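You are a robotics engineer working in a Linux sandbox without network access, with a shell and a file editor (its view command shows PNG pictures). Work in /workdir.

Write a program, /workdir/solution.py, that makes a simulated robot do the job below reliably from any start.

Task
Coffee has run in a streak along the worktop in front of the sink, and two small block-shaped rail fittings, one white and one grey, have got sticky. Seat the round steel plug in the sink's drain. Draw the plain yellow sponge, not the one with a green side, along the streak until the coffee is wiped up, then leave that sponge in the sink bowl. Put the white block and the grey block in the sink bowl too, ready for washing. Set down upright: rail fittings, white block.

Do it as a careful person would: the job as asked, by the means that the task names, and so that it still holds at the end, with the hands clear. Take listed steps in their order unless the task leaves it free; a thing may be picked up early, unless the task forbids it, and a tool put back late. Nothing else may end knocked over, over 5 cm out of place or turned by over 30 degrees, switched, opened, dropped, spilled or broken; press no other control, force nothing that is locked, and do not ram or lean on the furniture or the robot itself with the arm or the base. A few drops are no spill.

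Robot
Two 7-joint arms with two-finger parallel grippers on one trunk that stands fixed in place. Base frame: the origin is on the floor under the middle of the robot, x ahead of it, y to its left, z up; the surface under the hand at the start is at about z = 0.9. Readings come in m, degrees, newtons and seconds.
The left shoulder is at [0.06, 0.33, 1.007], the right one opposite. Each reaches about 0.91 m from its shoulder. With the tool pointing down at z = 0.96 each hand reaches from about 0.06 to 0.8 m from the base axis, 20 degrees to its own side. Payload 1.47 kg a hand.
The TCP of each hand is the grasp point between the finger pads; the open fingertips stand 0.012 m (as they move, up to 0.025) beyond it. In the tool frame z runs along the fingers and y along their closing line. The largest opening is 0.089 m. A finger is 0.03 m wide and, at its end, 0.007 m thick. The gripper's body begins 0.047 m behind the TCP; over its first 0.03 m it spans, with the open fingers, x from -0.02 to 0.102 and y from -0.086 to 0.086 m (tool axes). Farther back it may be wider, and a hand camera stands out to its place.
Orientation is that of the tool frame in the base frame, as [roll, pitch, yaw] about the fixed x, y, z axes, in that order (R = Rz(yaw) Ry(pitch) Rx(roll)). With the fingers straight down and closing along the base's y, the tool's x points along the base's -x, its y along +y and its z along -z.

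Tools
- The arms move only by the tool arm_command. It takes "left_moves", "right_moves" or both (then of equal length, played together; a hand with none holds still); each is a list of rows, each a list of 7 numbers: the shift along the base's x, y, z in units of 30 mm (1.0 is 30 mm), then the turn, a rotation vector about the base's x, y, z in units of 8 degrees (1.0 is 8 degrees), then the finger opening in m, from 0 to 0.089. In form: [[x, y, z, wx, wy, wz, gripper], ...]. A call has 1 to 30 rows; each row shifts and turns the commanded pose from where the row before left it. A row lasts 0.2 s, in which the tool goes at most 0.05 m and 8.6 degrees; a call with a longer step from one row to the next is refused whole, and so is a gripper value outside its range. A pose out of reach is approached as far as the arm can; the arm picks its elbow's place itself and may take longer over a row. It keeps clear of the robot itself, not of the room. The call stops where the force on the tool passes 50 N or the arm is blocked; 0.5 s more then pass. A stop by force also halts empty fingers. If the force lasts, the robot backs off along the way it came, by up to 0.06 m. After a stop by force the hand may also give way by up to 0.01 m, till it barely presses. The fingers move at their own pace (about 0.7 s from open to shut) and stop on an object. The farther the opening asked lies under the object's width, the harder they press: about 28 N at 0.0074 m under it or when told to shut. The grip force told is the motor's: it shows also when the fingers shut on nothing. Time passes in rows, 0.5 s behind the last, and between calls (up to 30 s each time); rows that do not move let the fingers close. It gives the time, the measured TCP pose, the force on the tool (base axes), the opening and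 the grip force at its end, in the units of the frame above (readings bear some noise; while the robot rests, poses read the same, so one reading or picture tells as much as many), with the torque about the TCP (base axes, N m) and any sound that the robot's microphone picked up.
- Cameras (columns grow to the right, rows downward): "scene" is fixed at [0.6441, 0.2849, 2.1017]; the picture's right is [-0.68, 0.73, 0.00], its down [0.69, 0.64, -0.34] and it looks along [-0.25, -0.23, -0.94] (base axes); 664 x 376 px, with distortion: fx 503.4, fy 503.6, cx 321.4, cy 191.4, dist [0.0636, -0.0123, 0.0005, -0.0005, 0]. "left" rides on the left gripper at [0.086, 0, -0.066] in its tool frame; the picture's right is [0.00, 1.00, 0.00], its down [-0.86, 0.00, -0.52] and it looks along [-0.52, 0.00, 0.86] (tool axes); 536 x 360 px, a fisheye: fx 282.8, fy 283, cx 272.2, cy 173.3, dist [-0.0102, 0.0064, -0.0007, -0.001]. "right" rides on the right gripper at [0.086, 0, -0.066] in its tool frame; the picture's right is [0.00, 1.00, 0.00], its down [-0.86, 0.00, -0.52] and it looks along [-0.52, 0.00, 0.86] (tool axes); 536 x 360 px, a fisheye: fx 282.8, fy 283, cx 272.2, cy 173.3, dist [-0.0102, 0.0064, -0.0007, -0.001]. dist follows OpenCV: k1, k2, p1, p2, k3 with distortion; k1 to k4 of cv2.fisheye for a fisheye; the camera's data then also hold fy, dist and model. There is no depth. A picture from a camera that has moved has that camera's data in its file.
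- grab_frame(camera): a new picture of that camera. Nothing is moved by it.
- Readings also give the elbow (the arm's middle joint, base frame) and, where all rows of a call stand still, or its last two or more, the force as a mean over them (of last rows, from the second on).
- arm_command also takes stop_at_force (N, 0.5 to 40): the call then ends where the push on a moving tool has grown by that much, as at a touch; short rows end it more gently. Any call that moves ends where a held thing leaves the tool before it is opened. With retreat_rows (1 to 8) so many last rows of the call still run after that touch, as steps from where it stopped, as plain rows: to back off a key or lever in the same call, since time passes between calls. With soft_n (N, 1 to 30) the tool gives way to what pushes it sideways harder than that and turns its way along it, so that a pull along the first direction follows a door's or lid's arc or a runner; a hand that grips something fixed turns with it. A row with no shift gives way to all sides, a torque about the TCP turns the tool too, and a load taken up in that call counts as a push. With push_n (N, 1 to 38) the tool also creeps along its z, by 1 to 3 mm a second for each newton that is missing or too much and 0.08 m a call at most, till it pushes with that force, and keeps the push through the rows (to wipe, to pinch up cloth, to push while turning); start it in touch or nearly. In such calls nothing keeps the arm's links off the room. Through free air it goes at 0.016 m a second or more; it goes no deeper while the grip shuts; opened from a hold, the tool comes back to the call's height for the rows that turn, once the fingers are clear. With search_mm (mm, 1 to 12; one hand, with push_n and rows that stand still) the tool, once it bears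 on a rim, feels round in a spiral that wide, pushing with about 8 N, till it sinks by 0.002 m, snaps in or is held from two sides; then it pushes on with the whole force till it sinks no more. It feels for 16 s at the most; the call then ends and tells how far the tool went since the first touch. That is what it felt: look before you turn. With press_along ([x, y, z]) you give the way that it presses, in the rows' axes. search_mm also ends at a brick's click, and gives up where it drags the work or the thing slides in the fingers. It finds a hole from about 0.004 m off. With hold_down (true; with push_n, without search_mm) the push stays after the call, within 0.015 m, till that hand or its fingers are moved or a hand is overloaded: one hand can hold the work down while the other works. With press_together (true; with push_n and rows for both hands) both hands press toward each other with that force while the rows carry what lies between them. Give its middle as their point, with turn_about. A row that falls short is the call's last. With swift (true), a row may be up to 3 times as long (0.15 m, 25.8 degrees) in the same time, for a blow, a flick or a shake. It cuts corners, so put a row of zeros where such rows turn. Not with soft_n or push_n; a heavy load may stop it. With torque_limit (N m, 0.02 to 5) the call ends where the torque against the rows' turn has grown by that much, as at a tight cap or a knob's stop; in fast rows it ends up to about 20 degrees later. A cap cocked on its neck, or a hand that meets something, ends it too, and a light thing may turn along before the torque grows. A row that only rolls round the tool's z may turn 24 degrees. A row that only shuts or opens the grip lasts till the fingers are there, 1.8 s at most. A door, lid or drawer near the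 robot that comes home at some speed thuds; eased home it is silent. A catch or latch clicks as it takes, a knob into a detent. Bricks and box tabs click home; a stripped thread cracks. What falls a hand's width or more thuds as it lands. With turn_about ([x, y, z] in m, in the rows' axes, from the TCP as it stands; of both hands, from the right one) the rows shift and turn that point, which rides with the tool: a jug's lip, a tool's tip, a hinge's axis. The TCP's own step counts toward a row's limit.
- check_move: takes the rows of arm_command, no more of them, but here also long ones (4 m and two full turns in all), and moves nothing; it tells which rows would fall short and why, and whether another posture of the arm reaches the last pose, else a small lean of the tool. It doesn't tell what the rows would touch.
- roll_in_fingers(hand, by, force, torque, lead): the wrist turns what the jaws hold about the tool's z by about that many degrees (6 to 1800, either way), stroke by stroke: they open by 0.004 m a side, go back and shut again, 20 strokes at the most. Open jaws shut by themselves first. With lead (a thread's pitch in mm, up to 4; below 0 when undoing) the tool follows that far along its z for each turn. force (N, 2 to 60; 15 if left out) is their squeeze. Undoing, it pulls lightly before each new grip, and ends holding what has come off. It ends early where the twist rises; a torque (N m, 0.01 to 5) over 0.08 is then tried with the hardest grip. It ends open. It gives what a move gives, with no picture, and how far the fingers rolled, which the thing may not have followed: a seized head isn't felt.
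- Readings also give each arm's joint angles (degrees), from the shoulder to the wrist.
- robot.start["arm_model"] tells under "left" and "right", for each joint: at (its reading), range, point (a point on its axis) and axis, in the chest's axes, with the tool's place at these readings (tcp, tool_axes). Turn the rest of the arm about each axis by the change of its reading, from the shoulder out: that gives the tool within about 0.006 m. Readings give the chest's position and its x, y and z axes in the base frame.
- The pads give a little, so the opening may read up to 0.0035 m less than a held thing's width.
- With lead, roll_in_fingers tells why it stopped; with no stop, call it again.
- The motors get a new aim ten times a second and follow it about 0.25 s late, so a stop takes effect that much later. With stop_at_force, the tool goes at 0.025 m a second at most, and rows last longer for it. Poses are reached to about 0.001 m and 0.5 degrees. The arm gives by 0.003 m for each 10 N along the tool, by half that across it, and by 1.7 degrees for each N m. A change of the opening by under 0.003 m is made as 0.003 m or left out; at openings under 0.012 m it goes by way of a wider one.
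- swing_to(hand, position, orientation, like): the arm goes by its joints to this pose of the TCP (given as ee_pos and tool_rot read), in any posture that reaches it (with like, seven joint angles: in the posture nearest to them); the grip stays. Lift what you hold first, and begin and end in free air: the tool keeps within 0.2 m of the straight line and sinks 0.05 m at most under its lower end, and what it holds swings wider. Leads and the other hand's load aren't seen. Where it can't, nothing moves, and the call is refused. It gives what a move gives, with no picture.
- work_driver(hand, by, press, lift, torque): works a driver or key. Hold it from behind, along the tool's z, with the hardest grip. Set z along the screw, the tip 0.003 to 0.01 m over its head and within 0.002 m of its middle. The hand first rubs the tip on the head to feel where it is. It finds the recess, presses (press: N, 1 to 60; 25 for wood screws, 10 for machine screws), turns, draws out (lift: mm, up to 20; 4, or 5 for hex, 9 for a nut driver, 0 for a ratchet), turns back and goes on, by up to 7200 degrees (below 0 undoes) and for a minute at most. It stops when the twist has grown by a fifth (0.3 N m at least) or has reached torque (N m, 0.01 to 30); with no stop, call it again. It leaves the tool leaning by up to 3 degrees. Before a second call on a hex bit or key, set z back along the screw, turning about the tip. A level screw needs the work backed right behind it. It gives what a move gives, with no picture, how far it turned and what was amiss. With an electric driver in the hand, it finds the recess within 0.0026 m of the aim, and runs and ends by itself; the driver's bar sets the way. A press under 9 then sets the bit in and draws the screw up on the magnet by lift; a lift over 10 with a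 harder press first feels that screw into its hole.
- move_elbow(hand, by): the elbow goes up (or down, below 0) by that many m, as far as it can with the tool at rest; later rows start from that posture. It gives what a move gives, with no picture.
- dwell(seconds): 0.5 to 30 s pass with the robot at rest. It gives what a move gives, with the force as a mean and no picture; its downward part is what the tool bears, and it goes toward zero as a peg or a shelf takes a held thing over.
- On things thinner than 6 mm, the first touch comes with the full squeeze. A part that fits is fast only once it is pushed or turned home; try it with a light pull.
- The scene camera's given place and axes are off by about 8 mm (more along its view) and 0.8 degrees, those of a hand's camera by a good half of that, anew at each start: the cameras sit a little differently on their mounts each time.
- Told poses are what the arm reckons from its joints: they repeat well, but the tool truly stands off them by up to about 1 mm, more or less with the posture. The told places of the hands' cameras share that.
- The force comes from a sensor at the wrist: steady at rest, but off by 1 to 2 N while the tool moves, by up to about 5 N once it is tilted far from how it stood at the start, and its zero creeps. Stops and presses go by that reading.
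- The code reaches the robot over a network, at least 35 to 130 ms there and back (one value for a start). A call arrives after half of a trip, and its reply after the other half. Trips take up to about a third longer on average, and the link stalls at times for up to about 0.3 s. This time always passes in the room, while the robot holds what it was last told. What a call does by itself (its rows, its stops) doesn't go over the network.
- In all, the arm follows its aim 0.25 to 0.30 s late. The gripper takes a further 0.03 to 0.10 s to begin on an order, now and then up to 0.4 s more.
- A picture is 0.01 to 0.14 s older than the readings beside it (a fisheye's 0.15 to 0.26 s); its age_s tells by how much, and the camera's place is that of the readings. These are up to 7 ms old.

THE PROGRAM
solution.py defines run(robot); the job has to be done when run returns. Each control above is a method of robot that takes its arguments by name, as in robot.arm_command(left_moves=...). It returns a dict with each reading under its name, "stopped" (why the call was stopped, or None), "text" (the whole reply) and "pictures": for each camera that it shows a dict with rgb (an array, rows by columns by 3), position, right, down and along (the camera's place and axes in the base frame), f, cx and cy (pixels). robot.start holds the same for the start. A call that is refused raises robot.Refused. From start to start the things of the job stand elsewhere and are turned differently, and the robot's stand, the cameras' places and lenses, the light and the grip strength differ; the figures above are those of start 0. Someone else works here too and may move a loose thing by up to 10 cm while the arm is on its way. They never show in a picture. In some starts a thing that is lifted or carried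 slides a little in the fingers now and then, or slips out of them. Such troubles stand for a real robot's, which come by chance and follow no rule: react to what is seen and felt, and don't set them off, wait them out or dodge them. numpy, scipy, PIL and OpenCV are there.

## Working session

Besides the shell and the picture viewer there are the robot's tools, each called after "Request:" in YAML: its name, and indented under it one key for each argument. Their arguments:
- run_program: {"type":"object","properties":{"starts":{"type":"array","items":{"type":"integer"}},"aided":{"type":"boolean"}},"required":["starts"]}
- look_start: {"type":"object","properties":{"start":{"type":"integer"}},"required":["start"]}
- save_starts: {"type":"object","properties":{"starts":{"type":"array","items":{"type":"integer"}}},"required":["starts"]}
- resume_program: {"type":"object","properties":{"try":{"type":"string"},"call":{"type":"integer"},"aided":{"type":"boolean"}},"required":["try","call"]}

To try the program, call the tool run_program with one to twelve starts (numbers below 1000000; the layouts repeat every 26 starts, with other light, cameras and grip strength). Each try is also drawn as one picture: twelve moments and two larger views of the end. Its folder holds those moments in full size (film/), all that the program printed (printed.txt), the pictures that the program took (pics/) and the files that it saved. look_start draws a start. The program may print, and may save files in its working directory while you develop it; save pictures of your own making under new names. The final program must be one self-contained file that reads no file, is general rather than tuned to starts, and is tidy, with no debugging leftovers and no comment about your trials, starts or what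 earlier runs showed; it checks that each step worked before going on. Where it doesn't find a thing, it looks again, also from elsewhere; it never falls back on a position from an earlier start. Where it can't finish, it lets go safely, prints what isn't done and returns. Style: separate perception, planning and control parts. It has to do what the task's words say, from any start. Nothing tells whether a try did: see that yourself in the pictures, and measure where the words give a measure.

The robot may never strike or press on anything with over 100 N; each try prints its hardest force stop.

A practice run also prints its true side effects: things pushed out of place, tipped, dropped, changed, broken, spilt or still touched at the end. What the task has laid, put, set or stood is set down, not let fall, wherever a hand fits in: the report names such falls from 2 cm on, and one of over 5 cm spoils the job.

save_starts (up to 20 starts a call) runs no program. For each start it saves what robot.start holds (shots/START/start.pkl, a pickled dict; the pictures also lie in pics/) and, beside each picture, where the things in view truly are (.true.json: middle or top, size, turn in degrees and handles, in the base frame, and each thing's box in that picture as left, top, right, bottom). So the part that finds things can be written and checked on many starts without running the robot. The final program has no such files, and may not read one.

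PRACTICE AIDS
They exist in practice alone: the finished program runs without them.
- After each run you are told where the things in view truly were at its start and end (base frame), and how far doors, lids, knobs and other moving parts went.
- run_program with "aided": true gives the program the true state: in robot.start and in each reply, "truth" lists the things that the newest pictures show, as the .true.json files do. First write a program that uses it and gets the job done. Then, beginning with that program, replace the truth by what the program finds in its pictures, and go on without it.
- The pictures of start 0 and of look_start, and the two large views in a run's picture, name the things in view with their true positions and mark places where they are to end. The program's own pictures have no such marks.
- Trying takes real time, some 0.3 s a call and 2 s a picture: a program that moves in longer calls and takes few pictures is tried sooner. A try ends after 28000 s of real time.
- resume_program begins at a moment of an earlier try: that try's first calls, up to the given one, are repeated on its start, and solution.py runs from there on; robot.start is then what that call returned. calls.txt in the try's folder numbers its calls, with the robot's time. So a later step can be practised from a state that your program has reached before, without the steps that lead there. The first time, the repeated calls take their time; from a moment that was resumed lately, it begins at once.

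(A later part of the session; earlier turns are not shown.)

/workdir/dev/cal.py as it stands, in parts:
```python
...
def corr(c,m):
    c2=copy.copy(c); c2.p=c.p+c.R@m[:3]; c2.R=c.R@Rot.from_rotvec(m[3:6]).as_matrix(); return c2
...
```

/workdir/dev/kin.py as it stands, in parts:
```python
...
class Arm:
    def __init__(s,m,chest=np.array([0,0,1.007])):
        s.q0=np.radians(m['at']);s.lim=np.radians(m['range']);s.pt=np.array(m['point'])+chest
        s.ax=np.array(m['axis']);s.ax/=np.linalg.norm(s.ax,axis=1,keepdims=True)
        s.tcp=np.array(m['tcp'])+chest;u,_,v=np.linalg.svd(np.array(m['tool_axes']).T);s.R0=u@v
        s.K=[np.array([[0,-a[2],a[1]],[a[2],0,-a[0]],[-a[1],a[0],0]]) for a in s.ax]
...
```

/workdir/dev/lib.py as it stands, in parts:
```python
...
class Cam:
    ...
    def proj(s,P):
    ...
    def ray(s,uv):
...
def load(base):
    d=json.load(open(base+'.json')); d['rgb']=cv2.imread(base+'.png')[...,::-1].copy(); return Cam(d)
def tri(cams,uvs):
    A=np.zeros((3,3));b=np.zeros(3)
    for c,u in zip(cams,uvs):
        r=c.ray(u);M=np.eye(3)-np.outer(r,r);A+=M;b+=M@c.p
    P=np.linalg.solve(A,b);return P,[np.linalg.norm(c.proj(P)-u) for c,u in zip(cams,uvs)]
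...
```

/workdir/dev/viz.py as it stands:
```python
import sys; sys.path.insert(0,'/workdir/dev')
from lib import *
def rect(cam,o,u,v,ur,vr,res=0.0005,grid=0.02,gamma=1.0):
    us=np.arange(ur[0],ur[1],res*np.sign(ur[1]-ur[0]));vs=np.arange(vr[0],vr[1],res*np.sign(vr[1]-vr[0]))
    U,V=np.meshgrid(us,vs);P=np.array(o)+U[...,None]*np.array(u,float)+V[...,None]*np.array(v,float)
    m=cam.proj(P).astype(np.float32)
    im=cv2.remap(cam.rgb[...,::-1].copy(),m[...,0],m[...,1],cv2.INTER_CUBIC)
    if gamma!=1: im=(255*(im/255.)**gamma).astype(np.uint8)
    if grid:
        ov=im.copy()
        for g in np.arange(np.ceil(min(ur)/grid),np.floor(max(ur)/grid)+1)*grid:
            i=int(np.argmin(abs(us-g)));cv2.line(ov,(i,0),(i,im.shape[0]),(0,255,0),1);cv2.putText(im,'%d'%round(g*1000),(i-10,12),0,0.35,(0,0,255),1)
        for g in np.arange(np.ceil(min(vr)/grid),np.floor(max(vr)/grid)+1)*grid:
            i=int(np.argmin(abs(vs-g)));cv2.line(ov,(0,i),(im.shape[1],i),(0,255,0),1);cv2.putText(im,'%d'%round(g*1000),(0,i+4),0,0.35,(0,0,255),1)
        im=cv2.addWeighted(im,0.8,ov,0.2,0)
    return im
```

View /workdir/dev/m1.png

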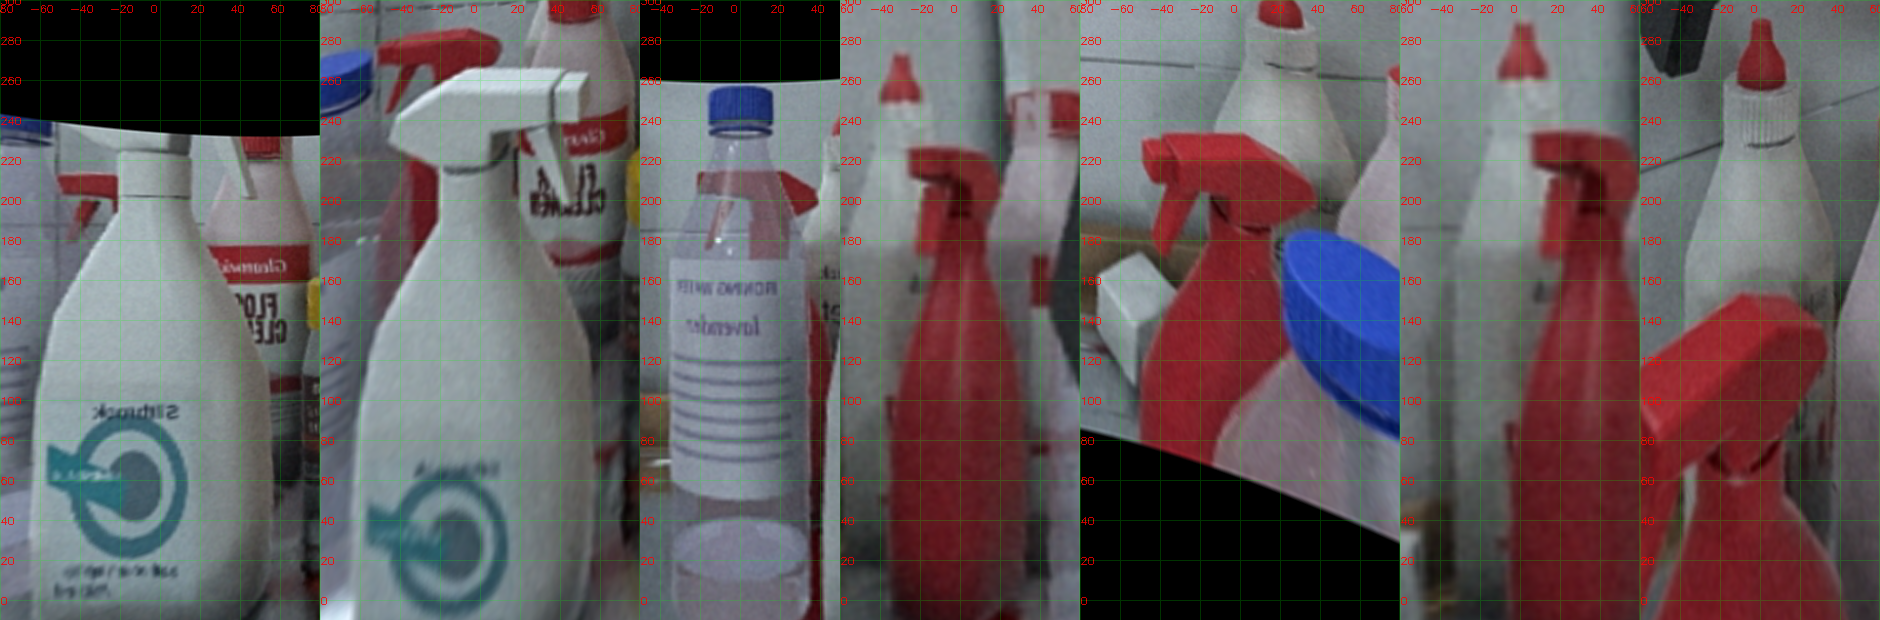

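```bash
cd /workdir; mkdir -p src; cat > src/a_head.py <<'E'
"""Plug the sink, wipe up the coffee, and put the sponge and both rail fittings in the bowl.

The file has five parts: shapes of the things, perception, planning, control and the job.
Lengths are in metres and angles in degrees, in the robot's base frame. A tool pose is
[x, y, z, yaw, tilt, side]: yaw is not wrapped, so it also tells how the wrist is wound up.
"""
from dataclasses import dataclass, replace

import cv2
import numpy as np
from scipy.ndimage import map_coordinates
from scipy.optimize import least_squares, minimize
from scipy.spatial.transform import Rotation


class Trouble(Exception):
    """A step did not work out."""


# ======================================================================================
# Shapes of the things
# ======================================================================================

WORKTOP_Z = 0.900
BOARD_Z = WORKTOP_Z + 0.004             # the steel drainboard lies on the worktop
FLOOR_Z = BOARD_Z - 0.150               # the floor of the bowl

# The sink unit, measured from its drain.
DRAIN_RADIUS = 0.035
BOWL_HALF = np.array([0.170, 0.150])
BOWL_CORNER = 0.050
SINK_LOW, SINK_HIGH = np.array([-0.232, -0.237]), np.array([0.275, 0.645])
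WORKTOP_FRONT, UPSTAND, WALL = -0.290, 0.290, 0.315
UPSTAND_HEIGHT = 0.045
TAP = (                                 # tubes: (radius, points as x, y, height over the board)
    (0.026, [(0.221, 0.189, 0.000), (0.221, 0.189, 0.045)]),
    (0.018, [(0.221, 0.189, 0.045), (0.221, 0.189, 0.085)]),
    (0.025, [(0.221, 0.189, 0.030), (0.184, 0.150, 0.090)]),
    (0.007, [(0.186, 0.152, 0.088), (0.128, 0.177, 0.094)]),
    (0.014, [(0.221, 0.189, 0.085), (0.221, 0.189, 0.300), (0.212, 0.181, 0.335),
             (0.190, 0.160, 0.362), (0.160, 0.132, 0.370), (0.128, 0.102, 0.356),
             (0.104, 0.080, 0.323), (0.091, 0.068, 0.280)]),
)

PLUG_RADIUS, PLUG_THICKNESS = 0.0335, 0.004
KNOB_RADIUS, PLUG_HEIGHT = 0.008, 0.017
SPONGE_SIZE = (0.090, 0.056, 0.032)
BLOCK_SIZES = {"long block": (0.056, 0.040, 0.044), "short block": (0.048, 0.040, 0.046)}


@dataclass(frozen=True)
class Standing:
    """A tall loose thing that the arms have to keep away from."""
    profile: tuple          # rows of (height, half length, half width) of its oval body
    tubes: tuple = ()       # (radius, points) of parts that stand out


def spray_bottle(scale):
    profile = [(0.0, 0.053, 0.029), (0.115, 0.053, 0.029), (0.145, 0.046, 0.026),
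               (0.195, 0.018, 0.018), (0.235, 0.018, 0.018)]
    tubes = [(0.016, [(-0.030, 0, 0.236), (-0.005, 0, 0.250), (0.042, 0, 0.251)]),
             (0.009, [(0.030, 0, 0.238), (0.045, 0, 0.200)])]
    return Standing(np.array(profile) * scale,
                    tuple((r * scale, np.array(points) * scale) for r, points in tubes))


def round_bottle(*rows):
    return Standing(np.array([(height, radius, radius) for height, radius in rows]))


STANDING = {
    "water bottle": round_bottle((0, 0.035), (0.185, 0.035), (0.232, 0.017), (0.257, 0.017)),
    "red spray": spray_bottle(0.866),
    "white spray": spray_bottle(1.0),
    "floor cleaner": round_bottle((0, 0.047), (0.160, 0.047), (0.228, 0.021), (0.256, 0.021)),
    "toilet cleaner": round_bottle((0, 0.041), (0.165, 0.041), (0.225, 0.019), (0.260, 0.019),
                                   (0.292, 0.005)),
    "washing tub": round_bottle((0, 0.125), (0.200, 0.125)),
}


@dataclass
class Thing:
    """Where something stands: the middle of its foot, and the heading of its long side."""
    name: str
    foot: np.ndarray
    yaw: float = 0.0
    size: tuple = (0.0, 0.0, 0.0)
    score: float = 0.0

    def points(self, local):
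        return np.asarray(local, float) @ turn_z(self.yaw).T + self.foot

    def local(self, points):
        return (points - self.foot) @ turn_z(self.yaw)


def turn_z(degrees):
    return Rotation.from_euler("z", degrees, degrees=True).as_matrix()


def tool_axes(pose):
    """The tool's axes (as columns) for one pose or an array of poses."""
    pose = np.asarray(pose, float)
    angles = pose[..., 3:].reshape(-1, 3) * [1, -1, 1]
    axes = Rotation.from_euler("ZYX", angles, degrees=True).as_matrix() * [-1, 1, -1]
    return axes.reshape(pose.shape[:-1] + (3, 3))


def wrap(angle, period=360.0):
    return (angle + period / 2) % period - period / 2


def length(vectors):
    return np.linalg.norm(vectors, axis=-1)


def lattice(*axes):
    """Every combination of the given values, one to a row."""
    return np.stack(np.meshgrid(*axes, indexing="ij"), -1).reshape(-1, len(axes)).astype(float)


def circle(count):
    angles = np.linspace(0, 2 * np.pi, count, endpoint=False)
    return np.stack([np.cos(angles), np.sin(angles), np.zeros(count)], 1)

E
cat > src/c_plan.py <<'E'

# ======================================================================================
# Planning
# ======================================================================================

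class Kinematics:
    """One arm, for many postures at once (joint angles in radians)."""

    def __init__(self, model, chest, chest_axes):
        to_base = np.asarray(chest_axes, float)
        self.rest = np.radians(model["at"])
        self.limits = np.radians(model["range"])
        self.points = np.asarray(model["point"]) @ to_base + chest
        self.axes = np.asarray(model["axis"]) @ to_base
        self.axes /= length(self.axes)[:, None]
        self.tcp = np.asarray(model["tcp"]) @ to_base + chest
        self.tool = Rotation.from_matrix((np.asarray(model["tool_axes"]) @ to_base).T).as_matrix()
        self.skews = [np.cross(np.eye(3), axis) for axis in self.axes]
        self.link_balls = self._link_balls()

    def _link_balls(self):
        """Balls round the links at rest, as rows of (last joint before it, x, y, z, radius)."""
        shoulder, elbow, wrist, flange = self.points[[1, 3, 5, 6]]
        back = self.axes[4] * np.sign(self.axes[4] @ (elbow - wrist))
        up = -self.tool[:, 2]
        head = flange + up * ((wrist - flange) @ up)
        aside = np.cross(up, head - wrist)
        aside /= length(aside)
        balls = [(2, shoulder + (elbow - shoulder) * t, 0.075) for t in (0.5, 0.75, 1.0)]
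        balls += [(3, wrist + back * 0.33, 0.065), (3, wrist + back * 0.27, 0.055)]
        balls += [(4, wrist + back * t, 0.046) for t in (0.21, 0.17, 0.13)]
        balls += [(4, wrist + back * t + aside * s, 0.040)
                  for t, s in ((0.10, 0.025), (0.07, 0.045), (0.035, 0.050), (0.0, 0.050))]
        balls += [(5, wrist + (head - wrist) * t, 0.045) for t in (0.0, 0.33, 0.67)]
        balls += [(5, head + up * t, 0.040) for t in (0.01, -0.015, -0.04, -0.06)]
        return np.array([(joint, *centre, radius) for joint, centre, radius in balls])

    def frames(self, joints):
        """The turn and shift of every link from where it is at rest."""
        change = joints - self.rest
        turn, shift = np.eye(3), np.zeros(3)
        turns, shifts = [], []
        for i, skew in enumerate(self.skews):
            angle = change[..., i, None, None]
            own = np.eye(3) + np.sin(angle) * skew + (1 - np.cos(angle)) * (skew @ skew)
            shift = shift + (turn @ (self.points[i] - own @ self.points[i])[..., None])[..., 0]
            turn = turn @ own
            turns.append(turn)
            shifts.append(shift)
        return np.stack(turns, -3), np.stack(shifts, -2)

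    def balls(self, joints):
        turns, shifts = self.frames(joints)
        link = self.link_balls[:, 0].astype(int)
        centres = (turns[..., link, :, :] @ self.link_balls[:, 1:4, None])[..., 0]
        return centres + shifts[..., link, :], self.link_balls[:, 4]

    def follow(self, joints, paths):
        """The postures along paths of poses, by least joint motion as the robot takes them.

        Also gives how far the tool falls short at each pose."""
        aims = tool_axes(paths)
        joints = np.broadcast_to(joints, (len(paths), 7))
        postures, misses = [], []
        for step in range(paths.shape[1]):
            for _ in range(2):
                turns, shifts = self.frames(joints)
                tcp = turns[:, 6] @ self.tcp + shifts[:, 6]
                tool = turns[:, 6] @ self.tool
                pivots = (turns @ self.points[..., None])[..., 0] + shifts
                axes = (turns @ self.axes[..., None])[..., 0]
                rates = np.concatenate([np.cross(axes, tcp[:, None] - pivots), 0.2 * axes], -1)
                twist = np.cross(tool, aims[:, step], axis=1).sum(-1) / 2
                error = np.concatenate([paths[:, step, :3] - tcp, 0.2 * twist], -1)
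                normal = rates.transpose(0, 2, 1) @ rates + 1e-4 * np.eye(6)
                change = (rates @ np.linalg.solve(normal, error[..., None]))[..., 0]
                joints = joints + np.clip(change, -0.3, 0.3)
            postures.append(joints)
            misses.append(length(error))
        return np.stack(postures, 1), np.stack(misses, 1)

    def room_in_joints(self, joints):
        """The least distance of any joint from its stop or from a stretched elbow, in degrees."""
        room = np.minimum(joints - self.limits[:, 0], self.limits[:, 1] - joints).min(-1)
        return np.degrees(np.minimum(room, joints[..., 3] - np.radians(22)))


def fingertip_reach(opening):
    """How far the fingertips stand beyond the TCP: they swing on links of 55 mm."""
    return np.sqrt(0.055 ** 2 - (opening / 2 - 0.009) ** 2) - 0.030


def gripper_balls(opening):
    """Balls round the gripper, as rows of (x, y, z, radius) in the tool frame."""
    tip, pad = fingertip_reach(opening), opening / 2
    knee = [np.interp(opening, [0, 0.04, 0.089], values)
            for values in ([0.045, 0.062, 0.078], [-0.042, -0.049, -0.068])]
    root = np.array([pad + 0.008, tip - 0.040])
    finger = [(x, pad + 0.0035, tip - 0.004, 0.0045) for x in (-0.012, -0.004, 0.004, 0.012)]
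    finger += [(x, pad + 0.007, tip - z, 0.0075)
               for x in (-0.010, 0, 0.010) for z in (0.015, 0.026, 0.037)]
    finger += [(x, *(root + (knee - root) * 0.3), 0.008) for x in (-0.007, 0.007)]
    finger += [(0, *(root + (knee - root) * t), 0.009) for t in (0.55, 0.8, 1.0)]
    finger += [(0, (knee[0] + 0.047) / 2, knee[1] - 0.009, 0.009)]
    balls = finger + [(x, -y, z, r) for x, y, z, r in finger]
    balls += [(x, y, -0.057, 0.012) for x in (-0.012, 0.012) for y in np.linspace(-0.042, 0.042, 6)]
    balls += [(0, y * (0.054 - r), z, r) for y in (-1, 0, 1)
              for z, r in ((-0.075, 0.027), (-0.095, 0.031), (-0.115, 0.034), (-0.135, 0.037))]
    balls += [(0, 0, -0.160, 0.040), (0, 0.045, -0.165, 0.013), (0, -0.045, -0.165, 0.013)]
    balls += [(-0.047, y, z, 0.014) for y in (-0.007, 0.007) for z in (-0.088, -0.110)]
    balls += [(0.094, 0, -0.080, 0.021)]
    balls += [(0.080 - 0.040 * t, 0, -0.093 - 0.026 * t, 0.009) for t in (0, 0.33, 0.67, 1)]
    return np.array(balls)


def load_balls(thing, pose):
    """Balls round a box-shaped thing that the tool holds at this pose, in the tool frame."""
    size = np.array(thing.size)
    radius = min(0.008, size[2] / 2)
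    spans = [np.linspace(radius, s - radius, int(s / 0.02) + 2) for s in size]
    centres = thing.points(lattice(*spans) - size * [0.5, 0.5, 0])
    return np.column_stack([(centres - pose[:3]) @ tool_axes(pose), np.full(len(centres), radius)])


def inside_bowl(offsets):
    """How far points, given from the drain, lie inside the bowl's wall."""
    beyond = np.abs(offsets[..., :2]) - (BOWL_HALF - BOWL_CORNER)
    return BOWL_CORNER - length(np.maximum(beyond, 0)) - np.minimum(beyond.max(-1), 0)


def tube_distance(points, start, end, radius):
    along = np.clip((points - start) @ (end - start) / ((end - start) @ (end - start)), 0, 1)
    return length(points - start - along[..., None] * (end - start)) - radius


def body_distance(local, profile):
    """The distance to an upright body of oval sections."""
    height, half_length, half_width = profile.T
    long, wide = (np.interp(local[..., 2], height, half) for half in (half_length, half_width))
    slope = np.interp(local[..., 2], (height[1:] + height[:-1]) / 2,
                      np.diff(half_length) / np.diff(height))
    beyond = np.maximum(np.abs(local[..., 0]) - (long - wide), 0)
    sideways = (np.hypot(beyond, local[..., 1]) - wide) / np.hypot(1, slope)
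    return joined_distance(sideways, local[..., 2] - height[-1])


def joined_distance(first, second):
    """The distance to what lies behind two surfaces that meet at a right angle."""
    outside = np.hypot(np.maximum(first, 0), np.maximum(second, 0))
    return outside + np.minimum(np.maximum(first, second), 0)


class Workspace:
    """A grid of the distance to the nearest obstacle, round the sink."""
    CELL, FAR = 0.005, 0.11

    def __init__(self, drain, standing):
        self.drain = drain
        self.low = np.array([drain[0] - 0.44, drain[1] - 0.66, FLOOR_Z - 0.02])
        shape = (np.array([0.80, 1.40, 0.66]) / self.CELL).astype(int)
        self.ticks = [low + self.CELL * np.arange(n) for low, n in zip(self.low, shape)]
        x, y, z = (t.astype(np.float32) for t in np.meshgrid(*self.ticks, indexing="ij", sparse=True))
        x, y = x - np.float32(drain[0]), y - np.float32(drain[1])
        hollow = np.maximum(inside_bowl(np.stack(np.broadcast_arrays(x, y), -1)), WORKTOP_FRONT - x)
        self.grid = joined_distance(hollow.astype(np.float32), z - BOARD_Z)
        upstand = joined_distance(UPSTAND - x, z - (WORKTOP_Z + UPSTAND_HEIGHT))
        for distance in (z - FLOOR_Z, WALL - x, upstand, self.FAR):
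            np.minimum(self.grid, distance, out=self.grid)
        for radius, points in TAP:
            self.add_tube(radius, np.array(points) + [drain[0], drain[1], BOARD_Z])
        for thing in standing:
            self.add_standing(thing)

    def _add(self, low, high, distance):
        window = tuple(slice(*np.searchsorted(t, [a - self.FAR, b + self.FAR]))
                       for t, a, b in zip(self.ticks, low, high))
        points = np.stack(np.meshgrid(*(t[w] for t, w in zip(self.ticks, window)), indexing="ij"), -1)
        self.grid[window] = np.minimum(self.grid[window], distance(points))

    def add_tube(self, radius, points):
        for start, end in zip(points, points[1:]):
            self._add(np.minimum(start, end) - radius, np.maximum(start, end) + radius,
                      lambda p: tube_distance(p, start, end, radius))

    def add_standing(self, thing):
        shape = STANDING[thing.name]
        reach, top = shape.profile[:, 1].max(), shape.profile[-1, 0]
        self._add(thing.foot - [reach, reach, 0], thing.foot + [reach, reach, top],
                  lambda p: body_distance(thing.local(p), shape.profile))
        for radius, points in shape.tubes:
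            self.add_tube(radius, thing.points(points))

    def add_box(self, thing):
        half = np.array(thing.size) / 2

        def distance(points):
            beyond = np.abs(thing.local(points) - [0, 0, half[2]]) - half
            return length(np.maximum(beyond, 0)) + np.minimum(beyond.max(-1), 0)
        self._add(thing.foot - length(half), thing.foot + 2 * length(half), distance)

    def with_things(self, things):
        """A copy in which these small things are obstacles, too."""
        other = copy.copy(self)
        other.grid = self.grid.copy()
        for thing in things:
            other.add_box(thing)
        return other

    def distance(self, points):
        cells = np.moveaxis((points - self.low) / self.CELL, -1, 0)
        return map_coordinates(self.grid, cells, order=1, mode="nearest")

    def tool_clearance(self, poses, balls):
        centres = balls[:, :3] @ np.swapaxes(tool_axes(poses), -1, -2) + poses[..., None, :3]
        return (self.distance(centres) - balls[:, 3]).min(-1)

E
sed -i 's/^from dataclasses/import copy\nfrom dataclasses/' src/a_head.py
cat > dev/core.py <<'E'
import sys,glob; sys.path.insert(0,'/workdir/dev')
exec(compile(''.join(open(f).read() for f in sorted(glob.glob('/workdir/src/*.py'))),'/workdir/dev/_all.py','exec'))
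open('/workdir/dev/_all.py','w').write(''.join(open(f).read() for f in sorted(glob.glob('/workdir/src/*.py'))))
import pickle,json
def start(s): return pickle.load(open(f'/workdir/shots/{s}/start.pkl','rb'))
def truth(s):
    th={}
    for c in ['scene','left','right']:
        for t in json.load(open(f'/workdir/shots/{s}/pics/000_{c}.true.json'))['things']: th[t['name']]=t
    return th
def true_standing(y0):
    T=lambda n,x,y,yaw=0,z=0.904:Thing(n,np.array([x,y+y0+0.001,z]),yaw)
    return [T('water bottle',.538,.344),T('red spray',.635,.358,-98),T('white spray',.5,.436,98),T('floor cleaner',.633,.454),T('toilet cleaner',.715,.42),T('washing tub',.63,-.38,0,0.9)]
def kin(d,h): return Kinematics(d['arm_model'][h],np.array(d['chest position']),d['chest axes'])
E
cat > dev/t.py <<'E'
from core import *
from cal import load,corr,tri,rect
m=np.load('dev/m004.npy')
C4=lambda n:corr(load('runs/004_start25/pics/'+n+'_left'),m)
C5=lambda n:corr(load('runs/005_start25/pics/'+n+'_left'),m)
print('wall',tri([C5('038'),C5('042'),C5('046'),C5('049')],[(303,107),(329,76),(243,137),(223,182)]))
import time;t=time.time();W=Workspace(np.array([.485,-.001,.754]),true_standing(-.001));print(time.time()-t)
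def depth(c,W,S=2):
    h,w=c.rgb.shape[:2];uv=(lattice(np.arange(h*S),np.arange(w*S))[:,::-1]+0.5)/S-0.5;r=c.ray(uv);t=np.full(len(r),0.03)
    act=np.arange(len(r))
    for i in range(150):
        d=W.distance(c.p+r[act]*t[act,None]);t[act]+=d*0.9;act=act[(d>2e-4)&(t[act]<1.5)]
    return t.reshape(h*S,w*S)
def ov(c,S=2):
    D=depth(c,W,S);im=cv2.resize(c.rgb[...,::-1],None,fx=S,fy=S,interpolation=cv2.INTER_CUBIC)
    e=abs(cv2.Laplacian(np.minimum(D,1.2),cv2.CV_64F))>0.006;im[e]=(0,255,0);return im
ims=[ov(c) for c in (C4('046'),C4('028'),C5('038'),C5('049'))]
cv2.imwrite('dev/m1.png',cv2.resize(np.vstack([np.hstack(ims[:2]),np.hstack(ims[2:])]),None,fx=.8,fy=.8,interpolation=cv2.INTER_AREA))
ims=[]
for s,cam in((0,'scene'),(12,'scene'),(9,'scene'),(23,'scene')):
    d=start(s);c=load(f'shots/{s}/pics/000_{cam}');im=c.rgb[...,::-1].copy()
    for h in('left','right'):
        K=kin(d,h);P,r=K.balls(np.radians(d[h+'_joint angles']))
        g=gripper_balls(0.089);P=np.vstack([P,g[:,:3]@K.tool.T+K.tcp]);r=np.r_[r,g[:,3]]
        M=np.zeros(im.shape[:2],np.uint8)
        for p,rr in zip(P,r): cv2.circle(M,tuple(int(v) for v in c.proj(p)),int(round(rr*c.f[0]/((p-c.p)@c.R[:,2]))),255,-1)
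        im[cv2.morphologyEx(M,cv2.MORPH_GRADIENT,np.ones((2,2)))>0]=(0,0,255)
    ims.append(im)
cv2.imwrite('dev/m2.png',np.vstack([np.hstack(ims[:2]),np.hstack(ims[2:])]))
E
python3 dev/t.py
```

```text
wall (array([0.78902921, 0.21258798, 1.09243229]), [np.float64(1.8604018933616655), np.float64(1.3747667371469814), np.float64(1.244700155697956), np.float64(1.28136578381845)])
0.45093369483947754
```

View /workdir/dev/m1.png

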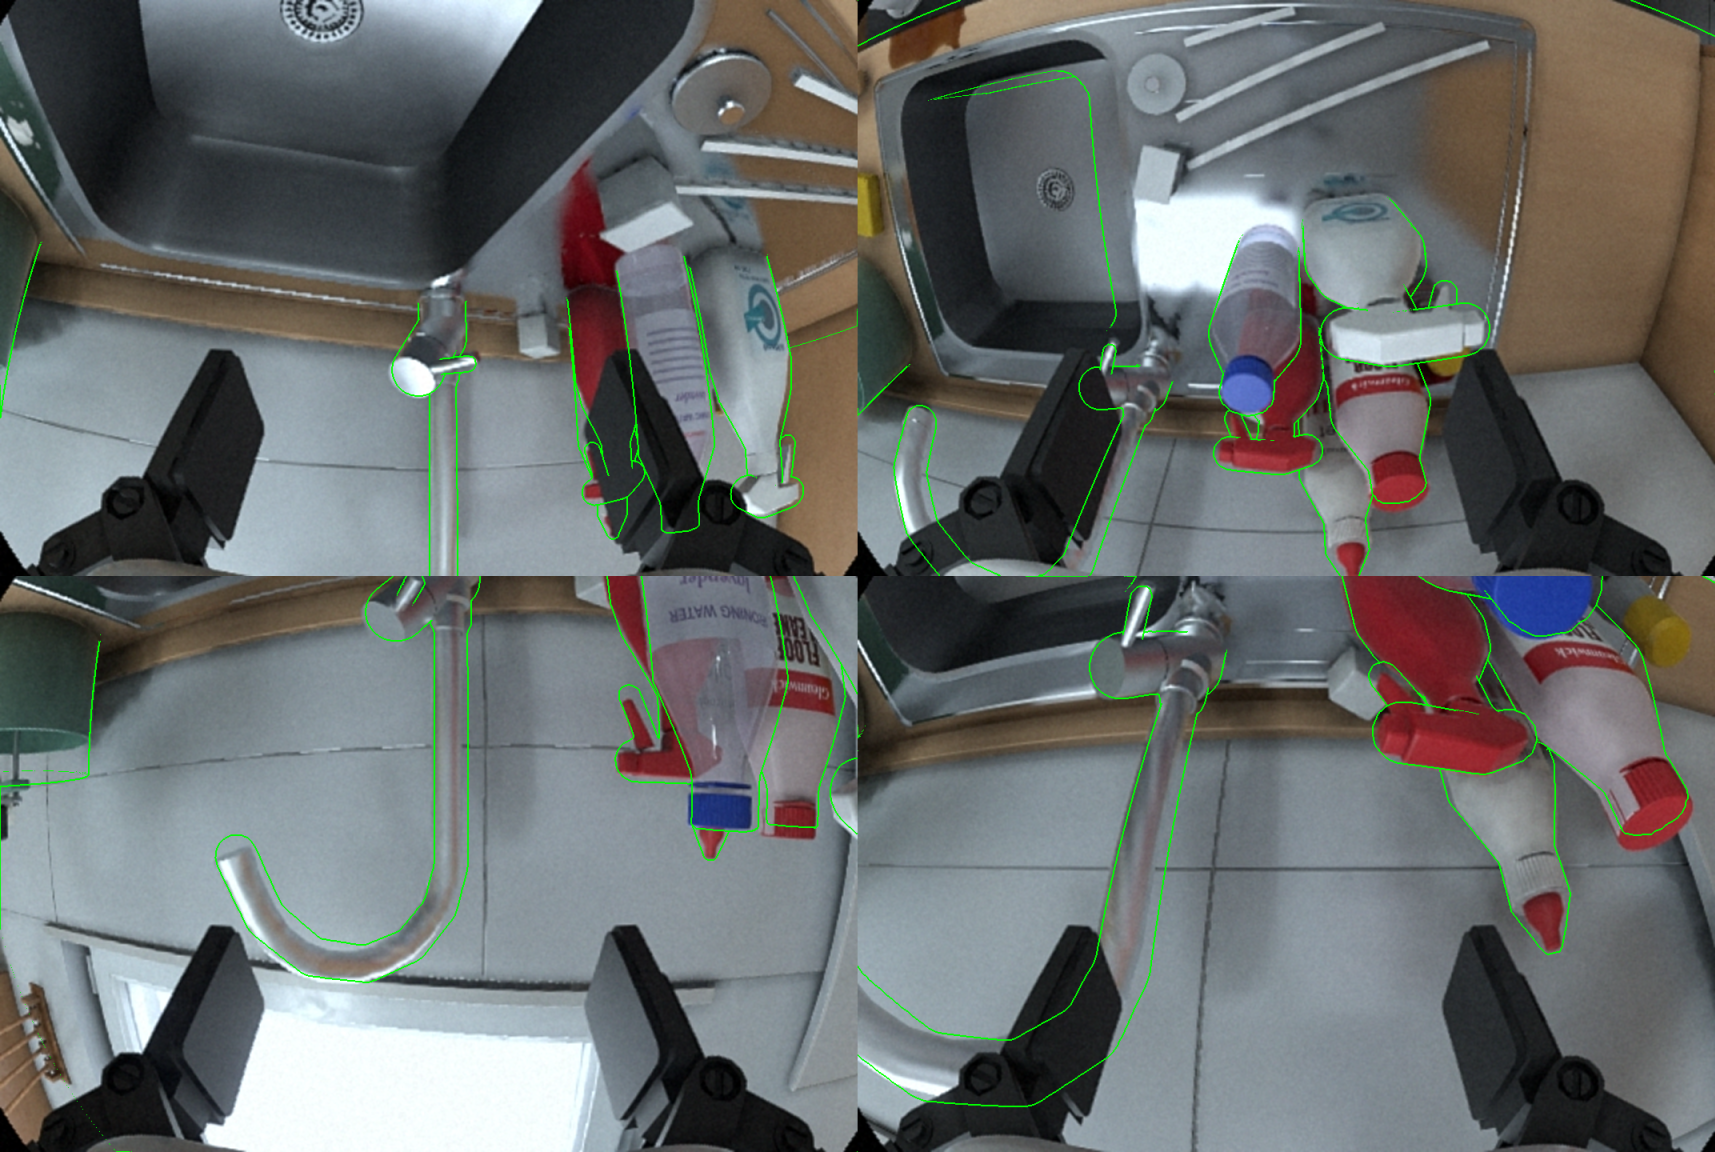

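View /workdir/dev/m2.png

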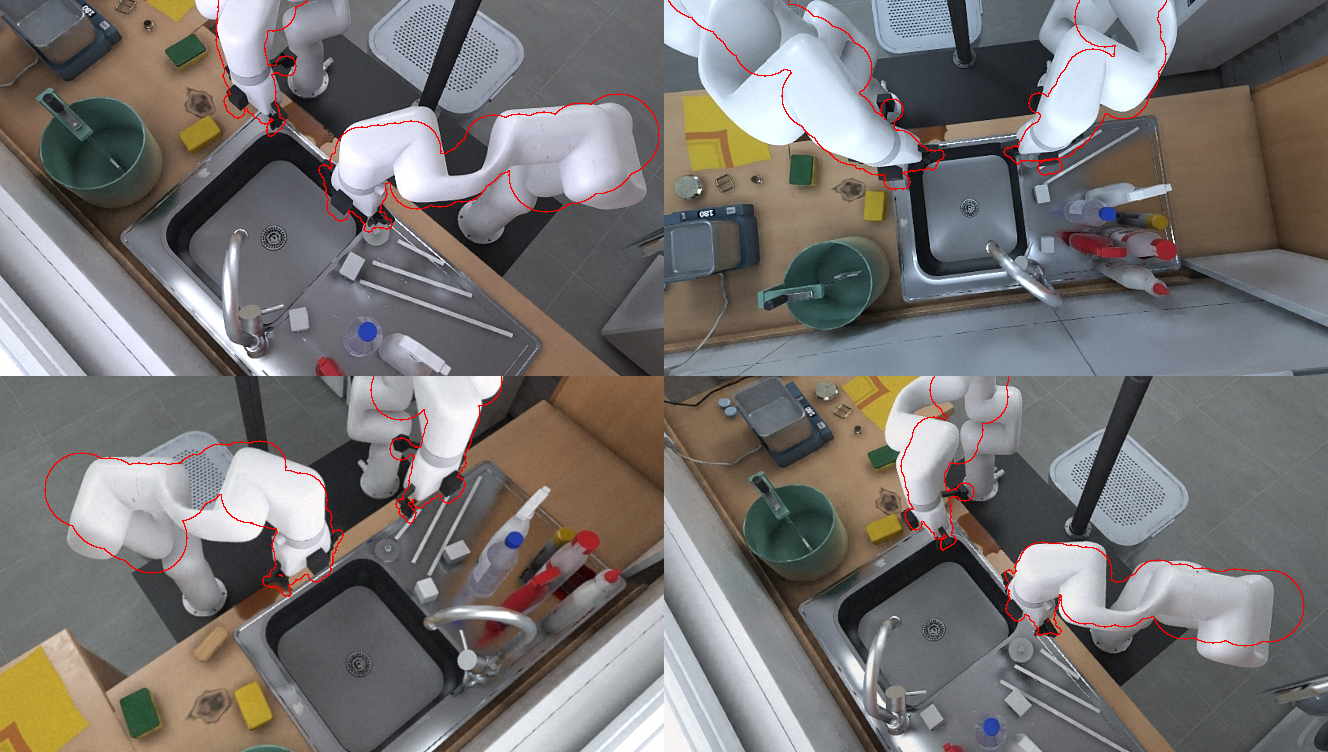

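```bash
cd /workdir; python3 - <<'E'
import re
p='src/c_plan.py';s=open(p).read()
s=s.replace('''        aside = np.cross(up, head - wrist)
        aside /= length(aside)
''','''        aside = self.axes[5] * np.sign(self.axes[5, 1] * shoulder[1])
''')
s=s.replace('''        balls += [(4, wrist + back * t + aside * s, 0.040)
                  for t, s in ((0.10, 0.025), (0.07, 0.045), (0.035, 0.050), (0.0, 0.050))]
''','''        balls += [(4, wrist + back * t + aside * s, 0.040) for t, s in
                  ((0.17, 0.035), (0.13, 0.060), (0.09, 0.068), (0.045, 0.065), (0.0, 0.060))]
''')
s=s.replace('''        balls += [(3, wrist + back * 0.33, 0.065)''','''        balls += [(2, elbow + aside * 0.05, 0.065)]
        balls += [(3, wrist + back * 0.33, 0.065)''')
open(p,'w').write(s)
p='src/a_head.py';s=open(p).read()
s=s.replace("-0.290, 0.290, 0.315","-0.290, 0.283, 0.302").replace("(0.256, 0.021)","(0.260, 0.021)").replace("(0.228, 0.021)","(0.230, 0.021)")
open(p,'w').write(s)
E
cat > dev/t.py <<'E'
from core import *
for s in range(26):
    th=truth(s);dr=np.array(th['sink drain']['top']);W=Workspace(dr,true_standing(dr[1]))
    out=f'{s:2d}'
    for n in('rail bracket','rail end block'):
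        t=th[n];b=Thing(n,np.array(t['centre'][:2]+[.904]),t['yaw'],tuple(t['size']))
        res=[]
        for k in range(4):
            yaw=(b.yaw+90*k+40)%360-40;w=b.size[1] if k%2==0 else b.size[0]
            g=gripper_balls(w+0.018)
            tl=np.arange(-60,61,5.)
            P=np.array([[0,0,0,yaw,a,0] for a in tl]);z=tool_axes(P)[...,2]
            P[:,:3]=b.foot+[0,0,b.size[2]*0.62]-z*(fingertip_reach(w)-0.012)
            c=W.tool_clearance(P,g[g[:,2]<fingertip_reach(w+.018)-0.02]);i=np.argmax(np.minimum(c,0.02)-abs(tl)*1e-4)
            res.append(f'{yaw:4.0f}/{tl[i]:3.0f}:{c[i]*1000:3.0f}')
        out+=' | '+' '.join(res)
    print(out)
E
python3 dev/t.py
```

```text
 0 |  194/  0: 36  284/  0: 38   14/  0: 36  104/  0: 38 |   54/-15:  8  144/-15: 15  234/-60: 16  -36/  5: 12
 1 |  104/-60: 12  194/-45: 26  284/ 40: 10   14/ 20: 27 |  112/ 25: 12  202/-55: 20  292/-35: -5   22/ 40: 15
 2 |  205/-20: 21  295/  0: 28   25/  0: 27  115/  0: 28 |  267/-15: -3   -3/ 40:  5   87/ -5:  6  177/-50:  9
 3 |  208/ -5: 25  298/  0: 38   28/  0: 36  118/  0: 38 |  127/-20: 13  217/-60: 15  307/ 10: -3   37/ 50:  3
 4 |  113/  0: 30  203/  0: 20  293/  0: 30   23/  0: 31 |  232/-45: 21  -38/  5: 22   52/ 45: 21  142/-15: 18
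 5 |  222/-40: 25  312/ 10:  4   42/ 15: 24  132/-10:  4 |  151/-35:  5  241/ 35: -4  -29/ 35:  5   61/-35: -4
 6 |  221/-30: 20  311/-15: 20   41/  5: 22  131/ 15: 20 |  126/-15:  6  216/-60:  6  306/  0: -3   36/-15: -4
 7 |  185/  0: 36  275/  0: 38    5/  0: 36   95/  0: 38 |  147/-25:  1  237/-10: -3  -33/  5: -1   57/ 10: -3
 8 |  261/-60: 18   -9/ 15: 21   81/ 15:  9  171/-40: 24 |  -37/-25:  4   53/ 10: 15  143/  5: -0  233/-60: 14
 9 |  257/-30: 20  -13/ 10: 21   77/ 30: 20  167/-35: 21 |  -16/  0: 38   74/  0: 38  164/  0: 33  254/-15: 26
10 |  223/-40: 23  313/  0: -2   43/ 15: 21  133/  0: -2 |  -11/-40: 10   79/ 15: 20  169/ 40: 10  259/-55: 20
11 |  280/-60: 18   10/ 15: 23  100/ 40: 14  190/-40: 22 |   -2/-10:  6   88/ -5: -6  178/  5:  0  268/-15:-10
12 |    3/  0: 35   93/  0: 35  183/  0: 35  273/-10: 21 |   -7/ 45:  6   83/  0: 12  173/-45:  7  263/-15: -1
13 |  270/  0: 22    0/  0: 32   90/  0: 33  180/  0: 32 |  291/-20: -8   21/ 45:  5  111/  0:  1  201/-60: 14
14 |  270/  0: 22    0/  0: 32   90/  0: 33  180/  0: 32 |  251/-40: 20  -19/-10: 15   71/  0: 19  161/  0:  7
15 |  296/  0: 36   26/  0: 38  116/  0: 36  206/ -5: 21 |  241/  0: 11  -29/  0:  8   61/ -5:  8  151/ -5: 11
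16 |   71/ 45: -2  161/-45: 22  251/-60:  5  -19/ 25: 28 |  299/-15: -3   29/ 35: 23  119/ -5: 10  209/-35: 23
17 |  302/  0: 29   32/  0: 35  122/  0: 29  212/-20: 24 |   13/ -5: -0  103/ 30:  6  193/  5: -0  283/-20:-10
18 |  270/  0: 22    0/  0: 32   90/  0: 33  180/  0: 32 |   87/ -5: 18  177/  5: 16  267/-60:  7   -3/ -5: 17
19 |  270/  0: 22    0/  0: 32   90/  0: 33  180/  0: 32 |  295/  0:  2   25/ 40: 13  115/-15: 18  205/-50: 24
20 |   42/ 15: 23  132/-20:  5  222/-40: 23  312/ 20:  5 |  303/-20:  5   33/  0:  5  123/  0: -3  213/-60: 14
21 |  244/-30: 22  -26/ 30: 21   64/ 10: 20  154/-40: 26 |  113/ 10:-12  203/-60:  7  293/-15:-20   23/ 40:  4
22 |  195/ -5: 23  285/-25: 20   15/  5: 27  105/  0: 20 |   65/  5: -3  155/-30:  7  245/ -5: -3  -25/ 30:  7
23 |   97/ 40: 12  187/-40: 27  277/-55: 19    7/ 10: 21 |  270/-15: -0    0/ 45:  5   90/ -5: 11  180/-50: 14
24 |  274/  0: 20    4/  0: 29   94/  0: 30  184/  0: 29 |   70/ 20: 27  160/ 35:  8  250/-45: 26  -20/-35:  8
25 |  163/  0: 36  253/ -5: 23  -17/  0: 36   73/  0: 38 |   57/ 20: -3  147/-15:-28  237/-20: -3  -33/ -5:-16
```

```bash
cd /workdir; cat > dev/t.py <<'E'
from core import *
for s in (2,5,6,7,11,12,13,15,17,20,21,22,23,25):
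    th=truth(s);dr=np.array(th['sink drain']['top']);W=Workspace(dr,true_standing(dr[1]))
    t=th['rail end block'];b=Thing('',np.array(t['centre'][:2]+[.904]),t['yaw'],tuple(t['size']))
    out=f'{s:2d}'
    for dmax,smax,tmax in((0,0,45),(0,0,70),(10,0,45),(20,0,45),(30,0,45),(0,10,45),(20,10,45)):
        best=(-1,)
        for k in range(4):
          for d in range(-dmax,dmax+1,5):
           for sd in range(-smax,smax+1,5):
            yaw=(b.yaw+90*k+d+40)%360-40;w,l=(b.size[1],b.size[0]) if k%2==0 else b.size[:2]
            a=np.radians(abs(d));ww=w*np.cos(a)+l*np.sin(a)+0.025*np.sin(np.radians(abs(sd)))
            g=gripper_balls(ww+0.014)
            L=lattice(np.arange(-tmax,tmax+1,5.),[-0.007,0,0.007],[0.008,0.016])
            P=np.array([[0,0,0,yaw,a,sd] for a in L[:,0]]);A=tool_axes(P)
            P[:,:3]=b.foot+[0,0,b.size[2]*0.7]-A[...,2]*(fingertip_reach(w)-L[:,2:3])+A[...,0]*L[:,1:2]
            c=W.tool_clearance(P,g);i=np.argmax(c)
            if c[i]>best[0]: best=(c[i],yaw,L[i,0],d,sd)
        out+=' | %3.0f (%3.0f %3.0f %3d %3d)'%((best[0]*1000,)+best[1:])
    print(out)
E
python3 dev/t.py
```

```text
 2 |  12 ( 87  -5   0   0) |  12 ( 87  -5   0   0) |  14 ( 77   0 -10   0) |  14 ( 77   0 -10   0) |  14 ( 77   0 -10   0) |  17 ( 87   0   0 -10) |  17 ( 87   0   0 -10)
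 5 |   8 (151 -30   0   0) |   8 (151 -30   0   0) |   8 (151 -30   0   0) |   9 (171 -45  20   0) |   9 (171 -45  20   0) |  10 (151 -35   0 -10) |  15 (131 -25 -20 -10)
 6 |   6 (126 -15   0   0) |  10 (216 -65   0   0) |  11 (121 -15  -5   0) |  11 (106 -10 -20   0) |  14 (101 -10 -25   0) |  18 (126 -20   0 -10) |  21 (111 -15 -15 -10)
 7 |   2 (147 -25   0   0) |   5 (237 -70   0   0) |   7 ( 67 -10  10   0) |  11 ( 77   0  20   0) |  12 ( 82   0  25   0) |  11 ( 57  15   0 -10) |  16 (127 -20 -20 -10)
11 |   8 ( -2  -5   0   0) |   8 ( -2  -5   0   0) |  10 ( -7  -5  -5   0) |  12 (158   0 -20   0) |  12 (158   0 -20   0) |   8 ( -2  -5   0   0) |  17 (-17 -10 -15 -10)
12 |  17 ( 83   0   0   0) |  17 ( 83   0   0   0) |  17 ( 83   0   0   0) |  17 ( 83   0   0   0) |  17 ( 83   0   0   0) |  18 ( 83   0   0 -10) |  19 ( 88   5   5 -10)
13 |  13 (201 -45   0   0) |  17 (201 -60   0   0) |  19 (211 -45  10   0) |  22 ( 91  10 -20   0) |  27 ( 81  10 -30   0) |  19 (201 -45   0 -10) |  24 ( 91  20 -20  -5)
15 |  13 (151   0   0   0) |  13 (151   0   0   0) |  14 (-24   0   5   0) |  14 (-24   0   5   0) |  14 (-24   0   5   0) |  13 (151   0   0   0) |  15 (-19  -5  10  -5)
17 |   9 (103  30   0   0) |   9 (103  30   0   0) |  18 ( 93  25 -10   0) |  24 ( 83  15 -20   0) |  26 ( 78  10 -25   0) |  16 (103  30   0 -10) |  24 ( 83  15 -20   0)
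20 |   6 ( 33   5   0   0) |  15 (213 -65   0   0) |   9 ( 43  20  10   0) |  15 ( 53  10  20   0) |  17 ( 58  10  25   0) |  11 ( 33   5   0   5) |  15 ( 53  10  20   0)
21 |   5 (203 -30   0   0) |   8 (203 -65   0   0) |   5 (203 -30   0   0) |   5 (203 -30   0   0) |   9 ( -7  -5 -30   0) |   5 (203 -30   0   0) |  10 (133  10  20  10)
22 |  10 (-25  25   0   0) |  10 (-25  25   0   0) |  10 (160 -25   5   0) |  19 (170 -45  15   0) |  19 (170 -45  15   0) |  17 (155 -45   0 -10) |  19 (170 -45  15   0)
23 |  17 ( 90 -10   0   0) |  17 ( 90 -10   0   0) |  17 ( 85  -5  -5   0) |  17 ( 85  -5  -5   0) |  17 ( 85  -5  -5   0) |  21 ( 90   0   0 -10) |  21 (110 -15  20 -10)
25 |  -4 ( 57  20   0   0) |  -4 ( 57  20   0   0) |  -3 ( 47  15 -10   0) |   0 ( 37  15 -20   0) |   0 ( 37  15 -20   0) |  -3 ( 57   5   0  -5) |   0 ( 37  15 -20   0)
```

```bash
cd /workdir; cat > dev/t.py <<'E'
from core import *
from scipy.optimize import differential_evolution
for s in (25,21,7,5):
    th=truth(s);dr=np.array(th['sink drain']['top']);W=Workspace(dr,true_standing(dr[1]))
    t=th['rail end block'];b=Thing('',np.array(t['centre'][:2]+[.904]),t['yaw'],tuple(t['size']))
    for k in range(4):
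        def mk(x):
            d,tl,sd,ox,dp,oy=x
            yaw=(b.yaw+90*k+d+40)%360-40;w,l=(b.size[1],b.size[0]) if k%2==0 else b.size[:2]
            a=np.radians(abs(d));ww=w*np.cos(a)+l*np.sin(a)+0.025*np.sin(np.radians(abs(sd)))
            g=gripper_balls(min(ww+0.010+2*abs(oy),.089));P=np.array([0,0,0,yaw,tl,sd]);A=tool_axes(P)
            P[:3]=b.foot+[0,0,b.size[2]*0.7]-A[...,2]*(fingertip_reach(w)-dp)+A[...,0]*ox+A[...,1]*oy
            C=g[:,:3]@A.T+P[:3];return P,g,C,W.distance(C)-g[:,3]
        r=differential_evolution(lambda x:-mk(x)[3].min(),[(-25,25),(-65,65),(-15,15),(-.014,.014),(0.002,.018),(-.012,.012)],seed=1,maxiter=60,tol=1e-3,polish=False)
        P,g,C,c=mk(r.x);i=np.argsort(c)[:4]
        print(s,k,'%.1f'%(-r.fun*1000),np.round(P[3:]),np.round(r.x[[0,3,4,5]]*[1,1000,1000,1000]))
        if s==25:
            for j in i: print('      ',np.round(g[j]*1000),np.round(C[j],3))
E
python3 dev/t.py
```

```text
25 0 6.7 [33. 10.  5.] [-24.  14.   2.  -0.]
       [-10. -41.   4.   8.] [0.755 0.297 0.95 ]
       [-10.  41.   4.   8.] [0.709 0.365 0.957]
       [  0.  71. -60.   9.] [0.678 0.374 1.021]
       [-12. -38.  15.   4.] [0.755 0.302 0.939]
25 1 4.8 [125.   9. -14.] [-22. -14.   2.  12.]
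       [  0. -78. -68.   9.] [0.773 0.358 1.039]
       [-47.   7. -88.  14.] [0.675 0.346 1.045]
       [ 94.   0. -80.  21.] [0.761 0.238 1.017]
       [  0. -73. -60.   9.] [0.77  0.357 1.031]
25 2 -0.6 [225. -30.  -0.] [-12.  13.   2.   0.]
       [  0. -68. -56.   9.] [0.669 0.364 1.011]
       [-4. 33. 17.  4.] [0.764 0.317 0.945]
       [ 94.   0. -80.  21.] [0.767 0.365 1.078]
       [ 4. 33. 17.  4.] [0.769 0.321 0.949]
25 3 -4.6 [310. -11.  10.] [-17.  14.   2.  -3.]
       [ 94.   0. -80.  21.] [0.665 0.389 1.054]
       [  0.  75. -64.   9.] [0.783 0.368 1.033]
       [  0.  69. -56.   9.] [0.778 0.367 1.024]
       [-12.  43.  12.   4.] [0.766 0.359 0.952]
21 0 14.0 [138.  16.   6.] [ 25. -14.   4.  -9.]
21 1 11.1 [203. -65.  -2.] [-0. -7.  3. -0.]
21 2 10.2 [300. -18.  14.] [  7.  11.   2. -11.]
21 3 13.5 [46. 21. -9.] [23. 14.  2. -0.]
7 0 22.3 [132. -18. -13.] [-15.  -3.   2.  11.]
7 1 14.5 [231. -15.  11.] [-6. 14.  2. -0.]
7 2 21.0 [-25.  42.  13.] [  8.  -3.   2. -12.]
7 3 23.8 [ 80.   3. -15.] [23. -6.  2. 12.]
5 0 24.7 [156. -65. -15.] [ 5. 11.  2. 12.]
5 1 13.3 [216. -65.  11.] [-25.  -4.   2. -12.]
5 2 17.7 [320.  36.  15.] [-11.   2.   2. -12.]
5 3 15.4 [ 86.  -7. -15.] [ 25. -14.   2.  12.]
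```

```bash
cd /workdir; cat > dev/t.py <<'E'
from cal import *
m=np.load('dev/m004.npy')
C4=lambda n:corr(load('runs/004_start25/pics/'+n+'_left'),m)
C5=lambda n:corr(load('runs/005_start25/pics/'+n+'_left'),m)
ims=[]
for c,y in((C4('042'),0.26),(C5('049'),0.26),(C4('018'),0.26),(C4('049'),0.05),(C5('049'),0.05)):
    # each view smeared onto the x-z section: its edges appear as rays
    X,Z=np.meshgrid(np.arange(.72,.83,.0003),np.arange(.99,.88,-.0003));im=0
    for dy in np.linspace(-.02,.02,9):
        uv=c.proj(np.stack([X,X*0+y+dy,Z],-1)).astype(np.float32);im=im+cv2.remap(c.rgb[...,::-1].copy(),uv[...,0],uv[...,1],cv2.INTER_CUBIC)/9.
    ims.append(im)
out=[ims[0],ims[1],(ims[0]+ims[1])/2,(ims[3]+ims[4])/2]
out=[np.clip(i*1.6,0,255).astype(np.uint8) for i in out]
for im in out:
    for x in np.arange(.72,.83,.01): i=int((x-.72)/.0003);cv2.line(im,(i,0),(i,8),(0,255,0));cv2.putText(im,'%d'%round(x*100),(i-6,20),0,.35,(0,0,255))
    for z in np.arange(.89,.99,.01): i=int((.99-z)/.0003);cv2.line(im,(0,i),(8,i),(0,255,0));cv2.putText(im,'%d'%round(z*100),(10,i+4),0,.35,(0,0,255))
cv2.imwrite('dev/m1.png',np.hstack(out))
E
python3 dev/t.py
```

```text
(no output)
```

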